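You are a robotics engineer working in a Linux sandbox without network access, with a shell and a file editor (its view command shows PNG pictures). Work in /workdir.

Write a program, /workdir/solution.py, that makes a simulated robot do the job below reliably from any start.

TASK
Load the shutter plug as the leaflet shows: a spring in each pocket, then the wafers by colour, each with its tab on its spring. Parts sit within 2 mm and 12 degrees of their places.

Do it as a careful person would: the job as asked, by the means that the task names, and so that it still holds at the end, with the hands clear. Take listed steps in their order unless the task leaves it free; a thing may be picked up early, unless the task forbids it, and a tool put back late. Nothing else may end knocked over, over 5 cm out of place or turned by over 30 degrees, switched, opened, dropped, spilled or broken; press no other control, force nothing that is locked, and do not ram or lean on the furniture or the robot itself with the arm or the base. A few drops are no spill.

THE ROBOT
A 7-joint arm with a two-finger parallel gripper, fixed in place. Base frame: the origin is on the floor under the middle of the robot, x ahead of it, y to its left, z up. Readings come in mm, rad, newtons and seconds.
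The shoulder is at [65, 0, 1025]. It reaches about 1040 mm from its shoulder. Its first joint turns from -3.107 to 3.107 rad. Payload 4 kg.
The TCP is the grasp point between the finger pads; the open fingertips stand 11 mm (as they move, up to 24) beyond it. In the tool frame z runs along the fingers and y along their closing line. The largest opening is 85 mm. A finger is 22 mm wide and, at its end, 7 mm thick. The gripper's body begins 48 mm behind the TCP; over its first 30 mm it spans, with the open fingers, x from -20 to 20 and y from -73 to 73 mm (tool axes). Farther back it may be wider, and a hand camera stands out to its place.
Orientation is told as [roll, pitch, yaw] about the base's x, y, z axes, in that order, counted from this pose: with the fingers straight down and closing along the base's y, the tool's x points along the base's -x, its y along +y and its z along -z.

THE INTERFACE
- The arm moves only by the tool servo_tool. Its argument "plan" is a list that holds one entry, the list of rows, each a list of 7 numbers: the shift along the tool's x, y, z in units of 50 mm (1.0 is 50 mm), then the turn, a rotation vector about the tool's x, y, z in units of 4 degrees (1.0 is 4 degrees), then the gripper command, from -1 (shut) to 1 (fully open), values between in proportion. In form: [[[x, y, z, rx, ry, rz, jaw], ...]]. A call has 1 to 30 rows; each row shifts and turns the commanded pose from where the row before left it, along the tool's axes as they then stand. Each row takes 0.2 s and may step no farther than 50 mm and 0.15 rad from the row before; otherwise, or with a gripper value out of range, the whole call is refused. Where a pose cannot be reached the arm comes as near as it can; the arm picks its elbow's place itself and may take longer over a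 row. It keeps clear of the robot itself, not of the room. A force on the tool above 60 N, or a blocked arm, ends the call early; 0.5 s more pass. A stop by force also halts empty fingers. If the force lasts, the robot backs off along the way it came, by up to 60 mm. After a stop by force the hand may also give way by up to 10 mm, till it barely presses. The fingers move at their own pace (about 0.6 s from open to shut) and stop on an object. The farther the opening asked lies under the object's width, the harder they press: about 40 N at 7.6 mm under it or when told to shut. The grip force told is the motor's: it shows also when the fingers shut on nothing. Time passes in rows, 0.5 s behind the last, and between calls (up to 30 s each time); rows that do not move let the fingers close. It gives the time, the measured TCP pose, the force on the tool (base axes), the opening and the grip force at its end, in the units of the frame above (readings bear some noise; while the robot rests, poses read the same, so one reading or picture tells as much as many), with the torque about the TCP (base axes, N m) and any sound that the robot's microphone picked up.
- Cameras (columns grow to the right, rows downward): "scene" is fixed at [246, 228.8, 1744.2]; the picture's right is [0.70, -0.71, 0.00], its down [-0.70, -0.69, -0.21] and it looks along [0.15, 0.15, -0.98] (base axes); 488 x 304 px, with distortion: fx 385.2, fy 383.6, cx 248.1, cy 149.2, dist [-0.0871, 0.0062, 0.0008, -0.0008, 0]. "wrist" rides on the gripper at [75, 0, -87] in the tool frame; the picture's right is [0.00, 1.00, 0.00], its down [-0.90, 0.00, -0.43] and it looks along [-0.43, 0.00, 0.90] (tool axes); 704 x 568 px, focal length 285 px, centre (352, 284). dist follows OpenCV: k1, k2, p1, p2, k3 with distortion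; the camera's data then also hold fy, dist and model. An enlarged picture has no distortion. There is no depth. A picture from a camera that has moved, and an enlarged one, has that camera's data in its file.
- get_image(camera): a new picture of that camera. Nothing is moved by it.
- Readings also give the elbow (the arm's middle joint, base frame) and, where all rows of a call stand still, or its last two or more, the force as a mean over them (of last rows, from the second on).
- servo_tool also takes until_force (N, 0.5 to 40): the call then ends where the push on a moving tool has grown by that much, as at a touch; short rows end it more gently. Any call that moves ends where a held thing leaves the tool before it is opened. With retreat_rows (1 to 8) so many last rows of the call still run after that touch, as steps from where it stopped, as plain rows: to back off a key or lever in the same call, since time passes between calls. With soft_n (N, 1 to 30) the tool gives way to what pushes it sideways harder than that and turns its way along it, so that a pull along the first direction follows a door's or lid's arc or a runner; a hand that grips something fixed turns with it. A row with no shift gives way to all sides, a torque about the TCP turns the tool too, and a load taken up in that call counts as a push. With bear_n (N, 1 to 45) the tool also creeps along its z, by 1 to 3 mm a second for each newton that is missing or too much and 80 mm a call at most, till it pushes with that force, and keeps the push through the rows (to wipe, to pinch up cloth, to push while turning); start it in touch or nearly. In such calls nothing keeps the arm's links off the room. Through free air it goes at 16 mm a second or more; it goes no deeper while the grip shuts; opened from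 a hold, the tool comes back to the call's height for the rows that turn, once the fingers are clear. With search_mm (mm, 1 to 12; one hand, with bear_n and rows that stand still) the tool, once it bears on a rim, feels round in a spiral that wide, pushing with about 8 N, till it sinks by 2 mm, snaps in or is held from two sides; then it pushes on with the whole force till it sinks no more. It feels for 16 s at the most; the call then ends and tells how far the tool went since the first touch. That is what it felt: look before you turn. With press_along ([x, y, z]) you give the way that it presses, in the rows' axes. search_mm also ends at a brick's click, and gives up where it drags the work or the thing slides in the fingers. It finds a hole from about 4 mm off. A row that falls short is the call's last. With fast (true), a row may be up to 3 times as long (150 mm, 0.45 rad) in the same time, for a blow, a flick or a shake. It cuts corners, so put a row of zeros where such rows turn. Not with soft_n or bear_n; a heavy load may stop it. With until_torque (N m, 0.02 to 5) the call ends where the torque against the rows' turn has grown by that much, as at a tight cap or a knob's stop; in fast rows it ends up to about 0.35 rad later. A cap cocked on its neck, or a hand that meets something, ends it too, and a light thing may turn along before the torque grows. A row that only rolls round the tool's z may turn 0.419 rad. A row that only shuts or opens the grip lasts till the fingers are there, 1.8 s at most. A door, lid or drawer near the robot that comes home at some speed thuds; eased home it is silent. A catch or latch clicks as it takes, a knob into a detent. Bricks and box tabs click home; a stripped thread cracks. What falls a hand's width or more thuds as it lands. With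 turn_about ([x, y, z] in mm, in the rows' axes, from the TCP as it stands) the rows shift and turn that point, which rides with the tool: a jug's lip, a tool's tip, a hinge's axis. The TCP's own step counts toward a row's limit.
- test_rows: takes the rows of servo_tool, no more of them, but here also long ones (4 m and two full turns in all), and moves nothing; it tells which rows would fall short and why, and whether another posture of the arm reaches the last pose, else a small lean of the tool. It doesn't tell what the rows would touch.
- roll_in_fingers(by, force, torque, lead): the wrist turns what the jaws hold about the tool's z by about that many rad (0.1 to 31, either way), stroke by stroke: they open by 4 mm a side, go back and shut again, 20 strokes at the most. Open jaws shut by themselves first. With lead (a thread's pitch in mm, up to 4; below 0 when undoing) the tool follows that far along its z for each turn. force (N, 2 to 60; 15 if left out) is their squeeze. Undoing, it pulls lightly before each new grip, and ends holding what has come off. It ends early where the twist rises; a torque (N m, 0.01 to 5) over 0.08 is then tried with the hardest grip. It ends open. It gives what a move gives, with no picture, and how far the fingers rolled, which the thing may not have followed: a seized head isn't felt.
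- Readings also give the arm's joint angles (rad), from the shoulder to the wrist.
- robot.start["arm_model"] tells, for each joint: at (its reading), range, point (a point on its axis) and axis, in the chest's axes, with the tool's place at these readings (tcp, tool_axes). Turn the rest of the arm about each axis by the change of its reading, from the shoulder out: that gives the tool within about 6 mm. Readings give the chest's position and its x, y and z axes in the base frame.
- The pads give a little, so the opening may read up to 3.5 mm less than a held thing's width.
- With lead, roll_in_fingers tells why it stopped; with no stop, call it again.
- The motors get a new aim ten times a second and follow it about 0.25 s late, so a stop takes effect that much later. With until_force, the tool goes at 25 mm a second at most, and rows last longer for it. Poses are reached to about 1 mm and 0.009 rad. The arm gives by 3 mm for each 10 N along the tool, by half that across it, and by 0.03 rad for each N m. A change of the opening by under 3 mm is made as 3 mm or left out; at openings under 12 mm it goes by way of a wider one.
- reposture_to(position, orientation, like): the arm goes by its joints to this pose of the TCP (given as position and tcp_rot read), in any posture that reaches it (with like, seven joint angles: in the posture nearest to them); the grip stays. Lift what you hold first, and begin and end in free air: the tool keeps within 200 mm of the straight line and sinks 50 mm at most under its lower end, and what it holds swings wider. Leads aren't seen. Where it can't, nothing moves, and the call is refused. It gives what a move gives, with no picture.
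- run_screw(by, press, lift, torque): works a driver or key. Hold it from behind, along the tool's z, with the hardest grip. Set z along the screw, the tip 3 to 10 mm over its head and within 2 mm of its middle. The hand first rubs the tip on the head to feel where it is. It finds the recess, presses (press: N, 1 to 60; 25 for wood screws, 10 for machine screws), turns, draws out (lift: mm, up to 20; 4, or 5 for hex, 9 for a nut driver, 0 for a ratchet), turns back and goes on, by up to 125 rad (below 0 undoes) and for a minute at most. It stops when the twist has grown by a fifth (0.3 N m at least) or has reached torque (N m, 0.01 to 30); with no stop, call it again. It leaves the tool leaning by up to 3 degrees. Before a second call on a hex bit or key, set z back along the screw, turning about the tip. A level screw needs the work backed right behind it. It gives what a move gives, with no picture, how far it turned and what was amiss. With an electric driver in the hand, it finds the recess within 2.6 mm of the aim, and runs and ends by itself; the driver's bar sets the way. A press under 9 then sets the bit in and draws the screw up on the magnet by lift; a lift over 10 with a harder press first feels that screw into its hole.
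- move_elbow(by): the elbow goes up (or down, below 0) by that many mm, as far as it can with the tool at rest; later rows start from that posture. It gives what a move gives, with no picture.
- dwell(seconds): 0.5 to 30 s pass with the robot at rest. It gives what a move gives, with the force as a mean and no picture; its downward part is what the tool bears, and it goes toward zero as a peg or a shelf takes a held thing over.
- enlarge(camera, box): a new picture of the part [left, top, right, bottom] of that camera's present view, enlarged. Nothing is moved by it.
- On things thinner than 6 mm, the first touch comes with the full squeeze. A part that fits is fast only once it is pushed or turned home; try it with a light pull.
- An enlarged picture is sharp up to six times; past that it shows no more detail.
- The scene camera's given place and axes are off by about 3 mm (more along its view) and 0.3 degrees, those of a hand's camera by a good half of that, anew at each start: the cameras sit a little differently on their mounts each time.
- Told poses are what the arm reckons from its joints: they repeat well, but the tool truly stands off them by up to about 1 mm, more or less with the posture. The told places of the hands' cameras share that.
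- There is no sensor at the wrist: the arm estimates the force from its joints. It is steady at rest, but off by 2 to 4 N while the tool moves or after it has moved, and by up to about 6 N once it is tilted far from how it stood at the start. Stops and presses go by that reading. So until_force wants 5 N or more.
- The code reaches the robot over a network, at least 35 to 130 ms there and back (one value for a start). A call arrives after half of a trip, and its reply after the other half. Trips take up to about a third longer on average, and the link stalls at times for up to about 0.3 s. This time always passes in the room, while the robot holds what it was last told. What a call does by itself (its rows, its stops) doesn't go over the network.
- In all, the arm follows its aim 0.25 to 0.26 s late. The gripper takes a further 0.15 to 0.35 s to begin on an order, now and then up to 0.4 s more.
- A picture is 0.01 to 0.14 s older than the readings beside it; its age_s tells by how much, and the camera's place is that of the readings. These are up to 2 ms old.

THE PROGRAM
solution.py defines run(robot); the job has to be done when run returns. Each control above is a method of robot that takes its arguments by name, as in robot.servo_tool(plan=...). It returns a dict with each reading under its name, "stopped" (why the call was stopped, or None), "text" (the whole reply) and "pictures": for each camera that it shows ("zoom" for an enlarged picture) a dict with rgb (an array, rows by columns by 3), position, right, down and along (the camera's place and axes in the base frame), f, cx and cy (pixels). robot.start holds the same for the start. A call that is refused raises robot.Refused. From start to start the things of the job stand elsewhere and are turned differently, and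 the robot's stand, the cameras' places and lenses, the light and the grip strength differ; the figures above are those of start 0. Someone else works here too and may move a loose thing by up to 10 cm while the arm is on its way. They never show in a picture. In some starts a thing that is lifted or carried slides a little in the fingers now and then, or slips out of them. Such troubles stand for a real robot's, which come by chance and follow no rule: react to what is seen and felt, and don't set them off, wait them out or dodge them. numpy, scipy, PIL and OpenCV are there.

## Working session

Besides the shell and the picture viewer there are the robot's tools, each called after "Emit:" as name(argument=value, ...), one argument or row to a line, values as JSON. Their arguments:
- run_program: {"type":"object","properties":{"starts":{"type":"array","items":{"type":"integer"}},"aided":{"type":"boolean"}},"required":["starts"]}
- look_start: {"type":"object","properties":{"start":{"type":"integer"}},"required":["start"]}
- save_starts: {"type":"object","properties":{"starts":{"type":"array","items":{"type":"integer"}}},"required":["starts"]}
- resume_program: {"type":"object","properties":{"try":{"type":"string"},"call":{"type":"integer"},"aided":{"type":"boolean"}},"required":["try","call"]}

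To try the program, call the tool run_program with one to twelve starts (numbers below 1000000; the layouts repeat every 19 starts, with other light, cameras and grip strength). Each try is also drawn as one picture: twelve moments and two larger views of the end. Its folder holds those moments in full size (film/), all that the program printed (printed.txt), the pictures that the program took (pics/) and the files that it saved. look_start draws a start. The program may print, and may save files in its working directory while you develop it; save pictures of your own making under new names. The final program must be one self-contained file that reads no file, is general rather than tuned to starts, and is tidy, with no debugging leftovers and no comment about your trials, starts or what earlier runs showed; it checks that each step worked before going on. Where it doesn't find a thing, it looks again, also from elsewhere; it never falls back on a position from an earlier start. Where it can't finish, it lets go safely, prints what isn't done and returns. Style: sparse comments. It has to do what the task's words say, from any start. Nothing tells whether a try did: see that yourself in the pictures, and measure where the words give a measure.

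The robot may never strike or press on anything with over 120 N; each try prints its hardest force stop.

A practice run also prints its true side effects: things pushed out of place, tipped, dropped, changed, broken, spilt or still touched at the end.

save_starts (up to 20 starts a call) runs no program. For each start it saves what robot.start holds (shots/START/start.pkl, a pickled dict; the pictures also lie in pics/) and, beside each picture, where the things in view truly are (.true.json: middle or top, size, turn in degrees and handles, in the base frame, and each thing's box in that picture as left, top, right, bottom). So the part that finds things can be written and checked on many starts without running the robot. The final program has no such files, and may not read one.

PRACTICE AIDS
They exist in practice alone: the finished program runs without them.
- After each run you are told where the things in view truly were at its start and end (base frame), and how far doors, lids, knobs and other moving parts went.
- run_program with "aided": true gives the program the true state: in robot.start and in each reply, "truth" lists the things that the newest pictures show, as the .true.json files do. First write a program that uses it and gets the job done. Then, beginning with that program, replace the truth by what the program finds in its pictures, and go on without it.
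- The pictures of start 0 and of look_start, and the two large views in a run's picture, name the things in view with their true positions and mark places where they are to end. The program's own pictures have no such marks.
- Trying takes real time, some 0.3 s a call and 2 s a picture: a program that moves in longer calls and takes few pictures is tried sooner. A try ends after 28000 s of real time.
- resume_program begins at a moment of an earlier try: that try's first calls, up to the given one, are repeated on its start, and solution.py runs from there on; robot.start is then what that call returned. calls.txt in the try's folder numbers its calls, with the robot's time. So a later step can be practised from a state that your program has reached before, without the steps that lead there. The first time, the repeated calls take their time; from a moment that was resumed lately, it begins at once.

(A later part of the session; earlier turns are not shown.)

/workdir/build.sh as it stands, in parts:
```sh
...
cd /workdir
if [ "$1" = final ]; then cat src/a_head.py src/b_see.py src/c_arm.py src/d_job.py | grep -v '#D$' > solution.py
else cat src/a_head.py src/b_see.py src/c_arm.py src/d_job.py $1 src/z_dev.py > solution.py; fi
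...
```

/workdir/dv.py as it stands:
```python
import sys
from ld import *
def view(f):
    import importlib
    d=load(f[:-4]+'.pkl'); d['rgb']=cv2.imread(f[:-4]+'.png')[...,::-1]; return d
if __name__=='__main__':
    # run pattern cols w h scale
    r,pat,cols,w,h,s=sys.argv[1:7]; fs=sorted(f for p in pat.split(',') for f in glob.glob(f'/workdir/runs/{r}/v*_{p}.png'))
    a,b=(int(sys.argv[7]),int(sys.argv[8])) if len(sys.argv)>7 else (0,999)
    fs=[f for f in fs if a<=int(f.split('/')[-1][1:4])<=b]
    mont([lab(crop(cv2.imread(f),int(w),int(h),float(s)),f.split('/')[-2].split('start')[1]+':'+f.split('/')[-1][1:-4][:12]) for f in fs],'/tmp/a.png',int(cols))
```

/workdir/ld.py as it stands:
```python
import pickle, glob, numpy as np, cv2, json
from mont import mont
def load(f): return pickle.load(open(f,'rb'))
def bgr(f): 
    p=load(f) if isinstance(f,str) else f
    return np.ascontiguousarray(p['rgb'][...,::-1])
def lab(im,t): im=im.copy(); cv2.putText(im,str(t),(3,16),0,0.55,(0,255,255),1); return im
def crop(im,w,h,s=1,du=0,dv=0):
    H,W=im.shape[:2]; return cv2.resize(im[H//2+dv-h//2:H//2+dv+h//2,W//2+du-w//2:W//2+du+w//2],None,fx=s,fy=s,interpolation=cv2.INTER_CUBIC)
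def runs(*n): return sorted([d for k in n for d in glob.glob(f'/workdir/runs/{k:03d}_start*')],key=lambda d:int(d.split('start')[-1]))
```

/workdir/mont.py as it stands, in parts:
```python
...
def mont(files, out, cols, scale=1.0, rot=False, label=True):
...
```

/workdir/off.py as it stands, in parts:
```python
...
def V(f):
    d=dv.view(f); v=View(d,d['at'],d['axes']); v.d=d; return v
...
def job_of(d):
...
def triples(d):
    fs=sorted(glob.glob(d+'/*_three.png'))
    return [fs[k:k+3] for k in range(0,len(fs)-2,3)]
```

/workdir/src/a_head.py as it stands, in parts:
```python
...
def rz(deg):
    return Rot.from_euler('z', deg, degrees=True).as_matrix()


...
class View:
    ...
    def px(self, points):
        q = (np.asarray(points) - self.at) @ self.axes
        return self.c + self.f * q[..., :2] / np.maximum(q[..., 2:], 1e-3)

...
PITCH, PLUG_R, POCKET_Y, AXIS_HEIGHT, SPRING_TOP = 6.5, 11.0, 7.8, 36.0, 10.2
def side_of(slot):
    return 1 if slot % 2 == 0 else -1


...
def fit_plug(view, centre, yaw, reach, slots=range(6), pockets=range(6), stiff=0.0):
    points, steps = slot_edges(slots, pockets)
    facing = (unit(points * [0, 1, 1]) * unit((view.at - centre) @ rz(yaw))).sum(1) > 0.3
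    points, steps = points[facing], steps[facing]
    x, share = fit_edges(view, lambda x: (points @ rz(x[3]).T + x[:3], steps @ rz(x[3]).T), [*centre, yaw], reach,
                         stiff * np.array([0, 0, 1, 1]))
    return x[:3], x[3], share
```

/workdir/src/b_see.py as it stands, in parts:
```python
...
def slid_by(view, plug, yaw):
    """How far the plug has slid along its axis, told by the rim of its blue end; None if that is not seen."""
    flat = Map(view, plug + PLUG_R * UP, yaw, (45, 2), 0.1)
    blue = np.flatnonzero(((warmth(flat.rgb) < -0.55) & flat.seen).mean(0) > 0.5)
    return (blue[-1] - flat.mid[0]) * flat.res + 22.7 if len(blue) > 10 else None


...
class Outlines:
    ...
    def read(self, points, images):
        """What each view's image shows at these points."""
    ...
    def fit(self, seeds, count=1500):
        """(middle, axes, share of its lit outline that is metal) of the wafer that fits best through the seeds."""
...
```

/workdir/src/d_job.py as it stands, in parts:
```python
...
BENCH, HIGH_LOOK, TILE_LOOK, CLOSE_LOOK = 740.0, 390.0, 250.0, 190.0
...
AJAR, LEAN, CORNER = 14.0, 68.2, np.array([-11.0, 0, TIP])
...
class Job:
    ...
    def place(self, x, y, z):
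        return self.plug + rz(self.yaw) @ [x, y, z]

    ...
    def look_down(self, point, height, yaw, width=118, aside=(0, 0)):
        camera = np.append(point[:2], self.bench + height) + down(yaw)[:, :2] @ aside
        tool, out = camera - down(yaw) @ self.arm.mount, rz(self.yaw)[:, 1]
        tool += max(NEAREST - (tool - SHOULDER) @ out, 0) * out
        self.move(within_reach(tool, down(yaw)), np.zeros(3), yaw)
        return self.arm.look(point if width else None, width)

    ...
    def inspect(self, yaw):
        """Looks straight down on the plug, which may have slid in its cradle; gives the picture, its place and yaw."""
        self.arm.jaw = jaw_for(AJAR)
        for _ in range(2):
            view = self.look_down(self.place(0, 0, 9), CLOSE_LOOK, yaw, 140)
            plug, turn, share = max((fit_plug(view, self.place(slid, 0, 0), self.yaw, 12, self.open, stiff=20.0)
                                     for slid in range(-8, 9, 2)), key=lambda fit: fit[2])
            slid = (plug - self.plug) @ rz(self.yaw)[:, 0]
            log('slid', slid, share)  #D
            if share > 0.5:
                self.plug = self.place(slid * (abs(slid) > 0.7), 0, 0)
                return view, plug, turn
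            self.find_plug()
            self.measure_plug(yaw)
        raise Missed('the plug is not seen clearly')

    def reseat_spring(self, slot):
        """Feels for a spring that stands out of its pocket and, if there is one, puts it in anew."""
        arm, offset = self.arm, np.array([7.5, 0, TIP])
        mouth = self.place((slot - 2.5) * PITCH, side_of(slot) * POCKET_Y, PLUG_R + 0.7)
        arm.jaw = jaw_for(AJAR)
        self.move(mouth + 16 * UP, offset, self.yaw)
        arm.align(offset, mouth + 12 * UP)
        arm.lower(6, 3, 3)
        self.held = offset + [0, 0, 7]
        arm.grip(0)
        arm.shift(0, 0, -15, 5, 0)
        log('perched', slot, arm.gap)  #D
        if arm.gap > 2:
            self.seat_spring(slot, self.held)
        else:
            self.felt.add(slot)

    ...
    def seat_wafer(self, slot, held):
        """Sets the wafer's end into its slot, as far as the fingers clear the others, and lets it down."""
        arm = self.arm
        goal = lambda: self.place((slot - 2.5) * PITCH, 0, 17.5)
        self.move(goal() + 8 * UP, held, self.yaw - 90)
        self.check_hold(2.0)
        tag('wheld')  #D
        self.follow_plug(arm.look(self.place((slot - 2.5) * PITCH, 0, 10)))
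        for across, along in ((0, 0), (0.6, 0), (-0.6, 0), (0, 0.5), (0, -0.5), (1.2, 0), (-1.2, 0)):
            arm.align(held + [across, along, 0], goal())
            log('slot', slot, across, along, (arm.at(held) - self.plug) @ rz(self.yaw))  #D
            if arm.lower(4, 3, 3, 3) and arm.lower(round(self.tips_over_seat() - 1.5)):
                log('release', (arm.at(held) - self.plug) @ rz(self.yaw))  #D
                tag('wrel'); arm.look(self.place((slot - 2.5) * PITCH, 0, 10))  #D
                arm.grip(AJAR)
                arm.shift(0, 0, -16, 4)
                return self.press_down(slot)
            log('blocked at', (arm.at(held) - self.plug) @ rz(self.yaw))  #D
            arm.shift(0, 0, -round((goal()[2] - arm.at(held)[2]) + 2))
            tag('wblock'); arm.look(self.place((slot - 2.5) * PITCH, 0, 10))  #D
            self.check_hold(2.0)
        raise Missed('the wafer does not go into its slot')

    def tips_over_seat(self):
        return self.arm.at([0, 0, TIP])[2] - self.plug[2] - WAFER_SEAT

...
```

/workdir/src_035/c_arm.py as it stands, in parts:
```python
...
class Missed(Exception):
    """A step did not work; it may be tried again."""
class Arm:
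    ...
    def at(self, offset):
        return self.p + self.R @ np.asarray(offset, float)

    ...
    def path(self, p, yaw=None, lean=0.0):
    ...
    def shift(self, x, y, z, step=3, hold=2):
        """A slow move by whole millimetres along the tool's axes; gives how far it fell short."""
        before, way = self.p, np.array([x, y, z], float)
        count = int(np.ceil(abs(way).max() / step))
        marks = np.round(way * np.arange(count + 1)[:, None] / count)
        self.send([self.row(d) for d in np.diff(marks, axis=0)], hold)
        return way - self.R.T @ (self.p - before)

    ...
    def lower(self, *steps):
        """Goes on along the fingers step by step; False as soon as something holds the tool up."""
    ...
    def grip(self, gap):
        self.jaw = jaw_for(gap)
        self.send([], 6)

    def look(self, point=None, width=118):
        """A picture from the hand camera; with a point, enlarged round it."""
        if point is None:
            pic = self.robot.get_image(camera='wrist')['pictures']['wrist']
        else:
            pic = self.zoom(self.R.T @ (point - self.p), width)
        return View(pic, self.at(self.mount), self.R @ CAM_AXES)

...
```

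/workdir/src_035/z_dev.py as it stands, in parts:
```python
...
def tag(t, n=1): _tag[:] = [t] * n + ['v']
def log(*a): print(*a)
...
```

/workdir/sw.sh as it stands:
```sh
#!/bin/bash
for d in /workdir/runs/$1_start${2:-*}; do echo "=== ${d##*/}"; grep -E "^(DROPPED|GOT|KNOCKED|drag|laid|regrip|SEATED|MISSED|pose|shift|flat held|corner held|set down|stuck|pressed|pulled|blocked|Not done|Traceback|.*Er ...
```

```bash
cd /workdir && python3 - <<'E'
s=open('src/d_job.py').read()
a=s.index("        for _ in range(2):\n            view = self.look_down(self.place(0, 0, 9), CLOSE_LOOK, yaw, 140)")
b=s.index("    def reseat_spring")
s=s[:a]+'''        for width in (160, 264, 160):
            view = self.look_down(self.place(-3, 0, 9), CLOSE_LOOK, yaw, width)
            slid = slid_by(view, self.plug, self.yaw)
            if slid is None:
                continue
            plug, turn, share = max((fit_plug(view, self.place(slid, y, 0), self.yaw, 0, self.open, stiff=20.0)
                                     for y in np.arange(-1.8, 1.9, 0.6)), key=lambda fit: fit[2])
            log('slid', slid, (plug - self.plug) @ rz(self.yaw), share)  #D
            self.plug = self.place(slid * (abs(slid) > 0.7), 0, 0)
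            if width == 160:
                return (view, plug, turn) if share > 0.4 else (view, self.plug, self.yaw)
        raise Missed('the plug is not seen clearly')

'''+s[b:]
s=s.replace("goal = lambda: self.place((slot - 2.5) * PITCH, 0, 17.5)","goal = lambda: self.place((slot - 2.5) * PITCH, -0.2 * side_of(slot), 17.5)")
s=s.replace('''            if arm.lower(4, 3, 3, 3) and arm.lower(round(self.tips_over_seat() - 1.5)):
                log('release', (arm.at(held) - self.plug) @ rz(self.yaw))  #D
                tag('wrel'); arm.look(self.place((slot - 2.5) * PITCH, 0, 10))  #D
                arm.grip(AJAR)
                arm.shift(0, 0, -16, 4)
''','''            way = round(self.tips_over_seat() - 2)
            if arm.lower(4, 3, 3, 3, way - 13):
                log('release', (arm.at(held) - self.plug) @ rz(self.yaw), self.tips_over_seat())  #D
                arm.shift(0, 0, -2)
                tag('wrel'); arm.look(self.place((slot - 2.5) * PITCH, 0, 10))  #D
                arm.grip(AJAR)
                arm.shift(0, 0, -14, 4)
''')
open('src/d_job.py','w').write(s)
E
grep -h "^release" runs/036_start10[0-6]/log.txt | grep -v '\] \[' | head -50 | tr '\n' ' '; echo; ./sw.sh 036 104 150 | head -90
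```

```text
release [-16.64   0.19   0.2 ] release [-9.75  0.16  0.69] release [-3.42  0.11  1.81] release [3.02 0.46 1.4 ] release [10.42  0.04  2.  ] release [16.16 -0.08  1.  ] release [-16.56  -0.28   0.89] release [-9.43 -0.25  2.31] release [-2.91 -0.14  0.6 ] release [3.27 0.34 1.21] release [10.01  0.39  0.81] release [-15.91   0.2   -0.98] release [-9.46 -0.38  1.1 ] release [-2.9   0.21  2.19] release [ 3.72 -0.8   3.08] release [ 9.69 -0.28  1.19] release [16.64  0.08  1.01] release [-16.53   0.08   1.  ] release [-10.05   0.41   2.6 ] release [-3.12  0.16  2.08] release [2.91 0.33 0.37] release [10.12  0.31  0.39] release [15.64  0.79  0.91] release [-15.55   0.28   1.98] release [-9.29 -0.37  1.88] release [-2.92 -0.45  1.68] release [3.02 0.22 0.56] release [9.98 0.15 1.18] release [16.21  0.57  1.  ] release [-15.82  -0.09   1.56] release [-10.34  -0.55   1.51] release [-3.14  0.48 -0.1 ] release [3.57 0.59 0.09] release [9.82 0.08 1.97] release [16.56  0.2   1.79] release [-15.9    0.01   2.12] release [-10.08   0.67   2.58] release [-2.93 -0.22  1.19] release [ 3.54 -0.38  1.87] release [9.96 0.09 1.19] release [16.26  0.75  2.7 ] 
=== 036_start104
release [-16.23   7.13   4.68] [0.4, -0.9, 0.4]
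release [-3.15  7.27  5.31] [1.9, 0.5, 1.2]
release [9.84 7.14 5.12] [2.0, -0.3, 0.9]
release [-9.37 -7.44  5.31] [-1.3, -0.6, 0.3]
release [ 3.26 -7.36  4.59] [1.2, -1.2, 0.8]
release [16.67 -7.19  5.4 ] [2.5, -1.0, 0.3]
release [-15.55   0.28   1.98]
pressed 0.43
release [-9.29 -0.37  1.88]
pressed 1.03
release [-2.92 -0.45  1.68]
pressed 0.73
release [3.02 0.22 0.56]
pressed -0.06
MISSED stopped in row 9: the held thing left the tool; the commanded pose is now the measured one [500.1 449.2 838.8] 0.0 [0.99, 0.96, 0.46, 1.05,
pose [ 42.48 -25.33  11.3 ] [0.43 0.   0.9 ] 0.86 1322 copper
shift -7.90 [ -3.1  -11.6    6.54] 10.30 -103.29 False
drag [0.52 0.86 0.  ] [17.13  3.88 16.57]
pose [ 42.39 -25.12  11.81] [0.44 0.03 0.9 ] 0.88 455 copper
shift -7.48 [ -3.21 -11.57   6.01] 10.36 -104.14 False
drag [0.32 0.95 0.  ] [16.38  7.25 20.16]
pose [ 42.36 -25.33  11.01] [0.43 0.   0.9 ] 0.89 513 copper
shift -7.17 [-0.1  -4.1   5.82] 12.81 -104.15 False
drag [-0.19  0.98  0.  ] [10.95 14.62 26.52]
pose [ 42.62 -25.57  11.  ] [0.4  0.06 0.91] 0.90 706 copper
shift -9.63 [-0.39 -4.05  8.83] 13.03 -106.35 False
MISSED stopped in row 2: the force on the tool passed its limit at 60 N (the readings are from after the stop); the commanded pose is now the measured
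pose [ 42.42 -25.33  10.92] [ 0.43 -0.02  0.9 ] 0.85 1333 copper
shift -11.10 [-0.03 -4.1   9.92] 12.94 -103.14 False
drag [0.95 0.32 0.  ] [ 7.08 -3.48 -1.55]
pose [ 60.22 -22.75   5.6 ] [-0.53  0.19  0.83] 0.98 1286 copper
shift -9.32 [ -4.61 -11.12   7.57] 10.50 -107.89 False
drag [0.93 0.38 0.  ] [ 7.7  -3.07 -2.4 ]
pose [ 63.59 -22.     1.87] [-0.08  0.05  1.  ] 0.96 756 copper
shift -5.65 [-6.75 -9.93  6.15] 11.39 -122.25 False
drag [ 0.97 -0.23  0.  ] [ 4.37 -6.54 -1.97]
pose [ 78.74 -24.85   1.5 ] [-0.04  0.03  1.  ] 0.96 856 copper
shift 2.33 [ 0.85 -0.55 -1.49] 14.20 -122.68 False
flat held 14.1 [ 0.58 -0.12  0.33] tilt 88.12 -0.71
MISSED stopped in row 7: the held thing left the tool; the commanded pose is now the measured one [510.5 422.2 840.9] 15.3 [0.79, 0.90, 0.08, 1.1, 
pose [109.99 -25.65   1.61] [-0.05  0.01  1.  ] 0.96 892 copper
shift 1.99 [ 2.11 -3.55 -1.35] 14.18 -225.06 False
flat held 14.1 [ 0.59  0.3  -0.01] tilt 89.76 -4.44
laid [-0.18  0.62  0.27] 13.5
regrip [-1.98  0.34 -0.77] 14.1
MISSED stopped in row 30: the held thing left the tool; the commanded pose is now the measured one [403.8 403.8 803. ] 7.2 [1.15, 0.82, 0.50, 1.53
pose [-14.66 -80.13   1.38] [ 0.07 -0.01 -1.  ] 0.97 903 copper
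shift 2.17 [ 0.95  0.34 -1.41] 14.17 109.57 False
flat held 14.1 [-0.17  0.68  0.43] tilt 90.85 0.21
laid [ 0.03  0.58 -0.03] 14.1
regrip [-2.36  0.51 -1.04] 14.1
set down [0.26 0.18 0.62]
pose [ -39.31 -145.99   11.91] [ 0.04  1.   -0.06] 0.97 566 copper
release [9.98 0.15 1.18]
pressed 0.83
release [16.21  0.57  1.  ]
pressed 0.13
real time 988.73
```

```bash
cd /workdir && python3 - <<'E'
s=open('src/d_job.py').read()
s=s.replace('''            way = round(self.tips_over_seat() - 2)
            if arm.lower(4, 3, 3, 3, way - 13):
''','''            if arm.lower(*np.diff(np.round(np.linspace(0, self.tips_over_seat() - 2, 6)))):
''')
open('src/d_job.py','w').write(s)
E
cat > /tmp/t2.py <<'E'
import sys; sys.path.insert(0,'/workdir')
from off import *
d='runs/036_start104'; j=job_of(d)
T=triples(d)[0]
ims=[]
def rect(x0,x1,y,z): return [(x0,-y,z),(x1,-y,z),(x1,y,z),(x0,y,z),(x0,-y,z)]
for f in T+[sorted(glob.glob(d+'/*_prop.png'))[0]]:
    v=V(f); im=cv2.imread(f)
    for poly,c in (([(-17.5,-11.3,0),(22,-11.3,0),(22,-17.5,0),(-17.5,-17.5,0),(-17.5,-11.3,0)],(0,0,255)),
                   ([(25,-3,0),(37,-3,0),(37,-13,0),(25,-13,0),(25,-3,0)],(0,255,0)),
                   (rect(-55,55,31.5,-28),(255,0,0)),
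                   ([(49.5+4*np.cos(a),-27+4*np.sin(a),-25) for a in np.linspace(0,6.3,20)],(255,0,255))):
        uv=v.px(np.array([j.place(*p) for p in poly])); cv2.polylines(im,[np.int32(uv*16)],False,c,1,cv2.LINE_AA,4)
    ims.append(im)
mont(ims,'/tmp/a.png',2)
E
python3 /tmp/t2.py; ls shots | head -30; python3 - <<'E'
import json,glob
t=json.load(open(glob.glob('/workdir/shots/0/pics/*scene*.true.json')[0]))
print(json.dumps(t)[:1500])
E
```

```text
0
1
10
11
12
13
14
15
16
17
18
2
3
4
5
6
7
8
9
{"time_s": 0.0, "things": []}
```

View /tmp/a.png

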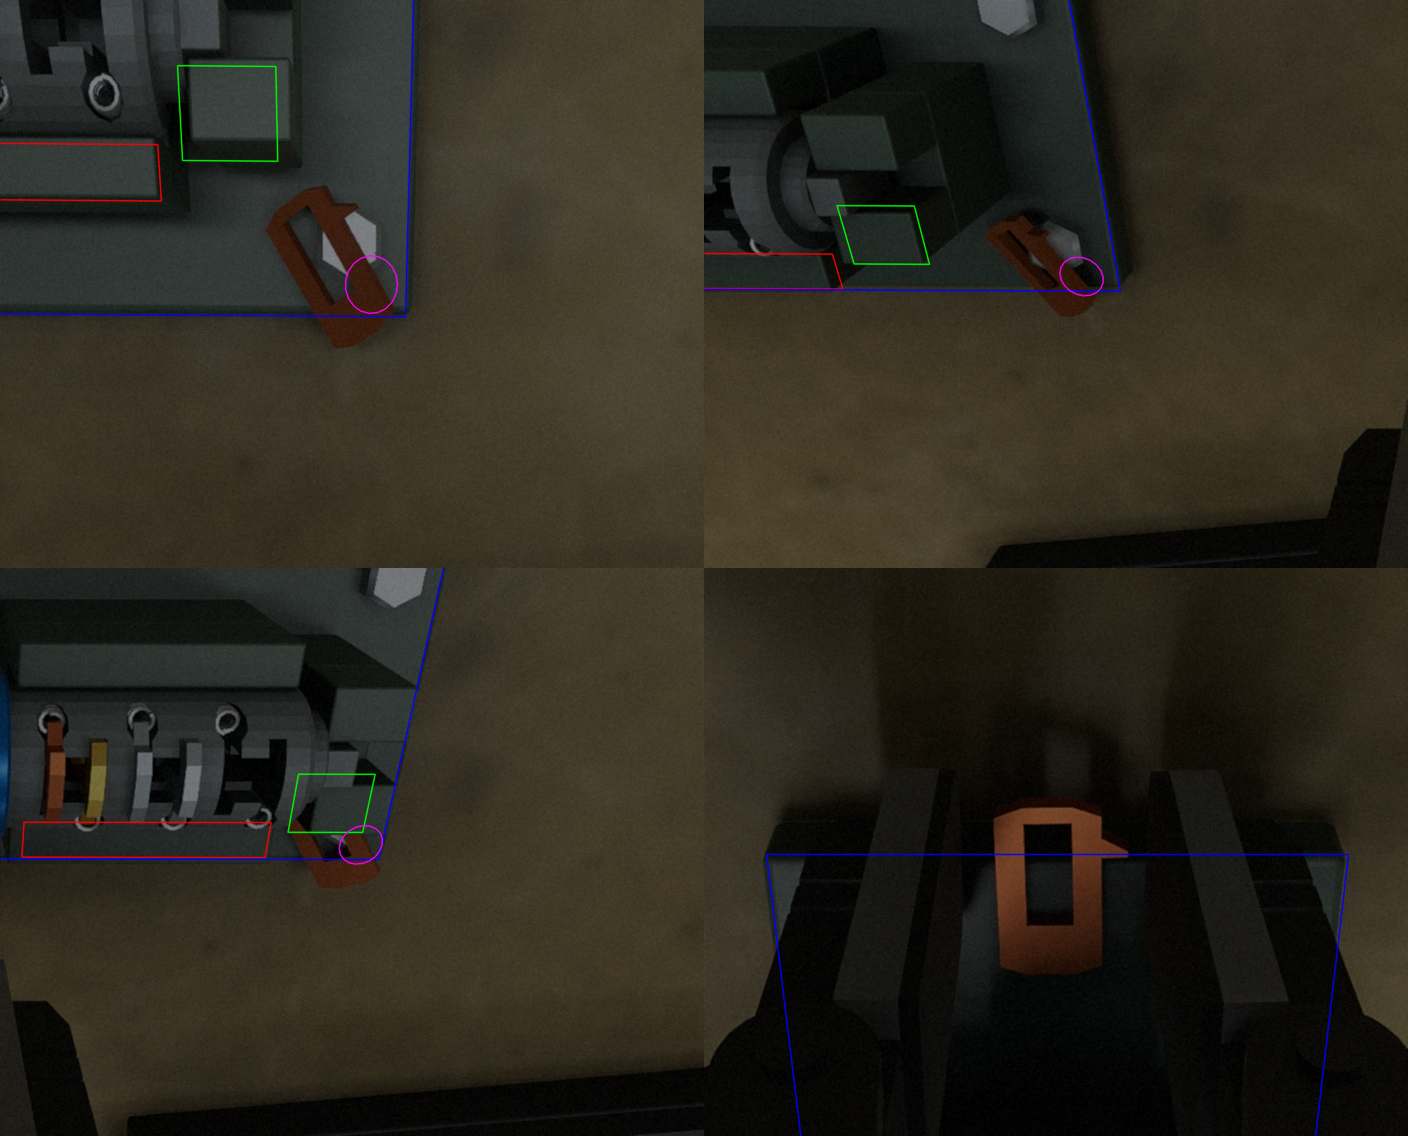

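```bash
cd /workdir && cat > /tmp/t2.py <<'E'
import sys; sys.path.insert(0,'/workdir')
from off import *
d='runs/036_start104'; j=job_of(d)
T=triples(d)[0]
ims=[]
def rect(x0,x1,y,z): return [(x0,-y,z),(x1,-y,z),(x1,y,z),(x0,y,z),(x0,-y,z)]
d2='runs/036_start102'; j2=job_of(d2)
for f,J in [(t,j) for t in T]+[(sorted(glob.glob(d2+'/*_slots.png'))[0],j2)]:
    v=V(f); im=np.uint8(255*(cv2.imread(f)/255)**.55)
    P=[([(26,s*2.5,-2),(38,s*2.5,-2),(38,s*11,-2),(26,s*11,-2),(26,s*2.5,-2)],(0,255,0)) for s in (1,-1)]
    P+=[([(sx*47+4.8*np.cos(a),sy*23.5+4.8*np.sin(a),-24) for a in np.linspace(0,6.3,20)],(255,0,255)) for sx in (1,-1) for sy in (1,-1)]
    P+=[([(x,13.2*np.cos(a),13.2*np.sin(a)) for a in np.linspace(0,3.15,20)],(0,255,255)) for x in (-22.7,-28)]
    P+=[([(x,11*np.cos(a),11*np.sin(a)) for a in np.linspace(0,3.15,20)],(0,0,255)) for x in (22.5,)]
    P+=[([(x,7.5*np.cos(a),7.5*np.sin(a)) for a in np.linspace(0,3.15,20)],(0,0,255)) for x in (26,)]
    P+=[(rect(-17.5,22,17.5,-28),(255,0,0)),(rect(26,38,11,-28),(255,0,0))]
    for poly,c in P:
        uv=v.px(np.array([J.place(*p) for p in poly])); cv2.polylines(im,[np.int32(uv*16)],False,c,1,cv2.LINE_AA,4)
    ims.append(im)
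mont(ims,'/tmp/a.png',2)
E
python3 /tmp/t2.py; ls shots/0/pics; python3 - <<'E'
import json,glob,numpy as np
for k in range(19):
    T={}
    for f in glob.glob(f'/workdir/shots/{k}/pics/*.true.json'):
        for t in json.load(open(f))['things']: T[t['name']]=t
    if k==0: print(list(T))
E
ls runs/036_start104 | grep -v '^v[0-9]'
```

```text
000_scene.json
000_scene.png
000_scene.true.json
000_wrist.json
000_wrist.png
000_wrist.true.json
[]
calls.txt
film
film.png
log.txt
pics
printed.txt
solution.py
```

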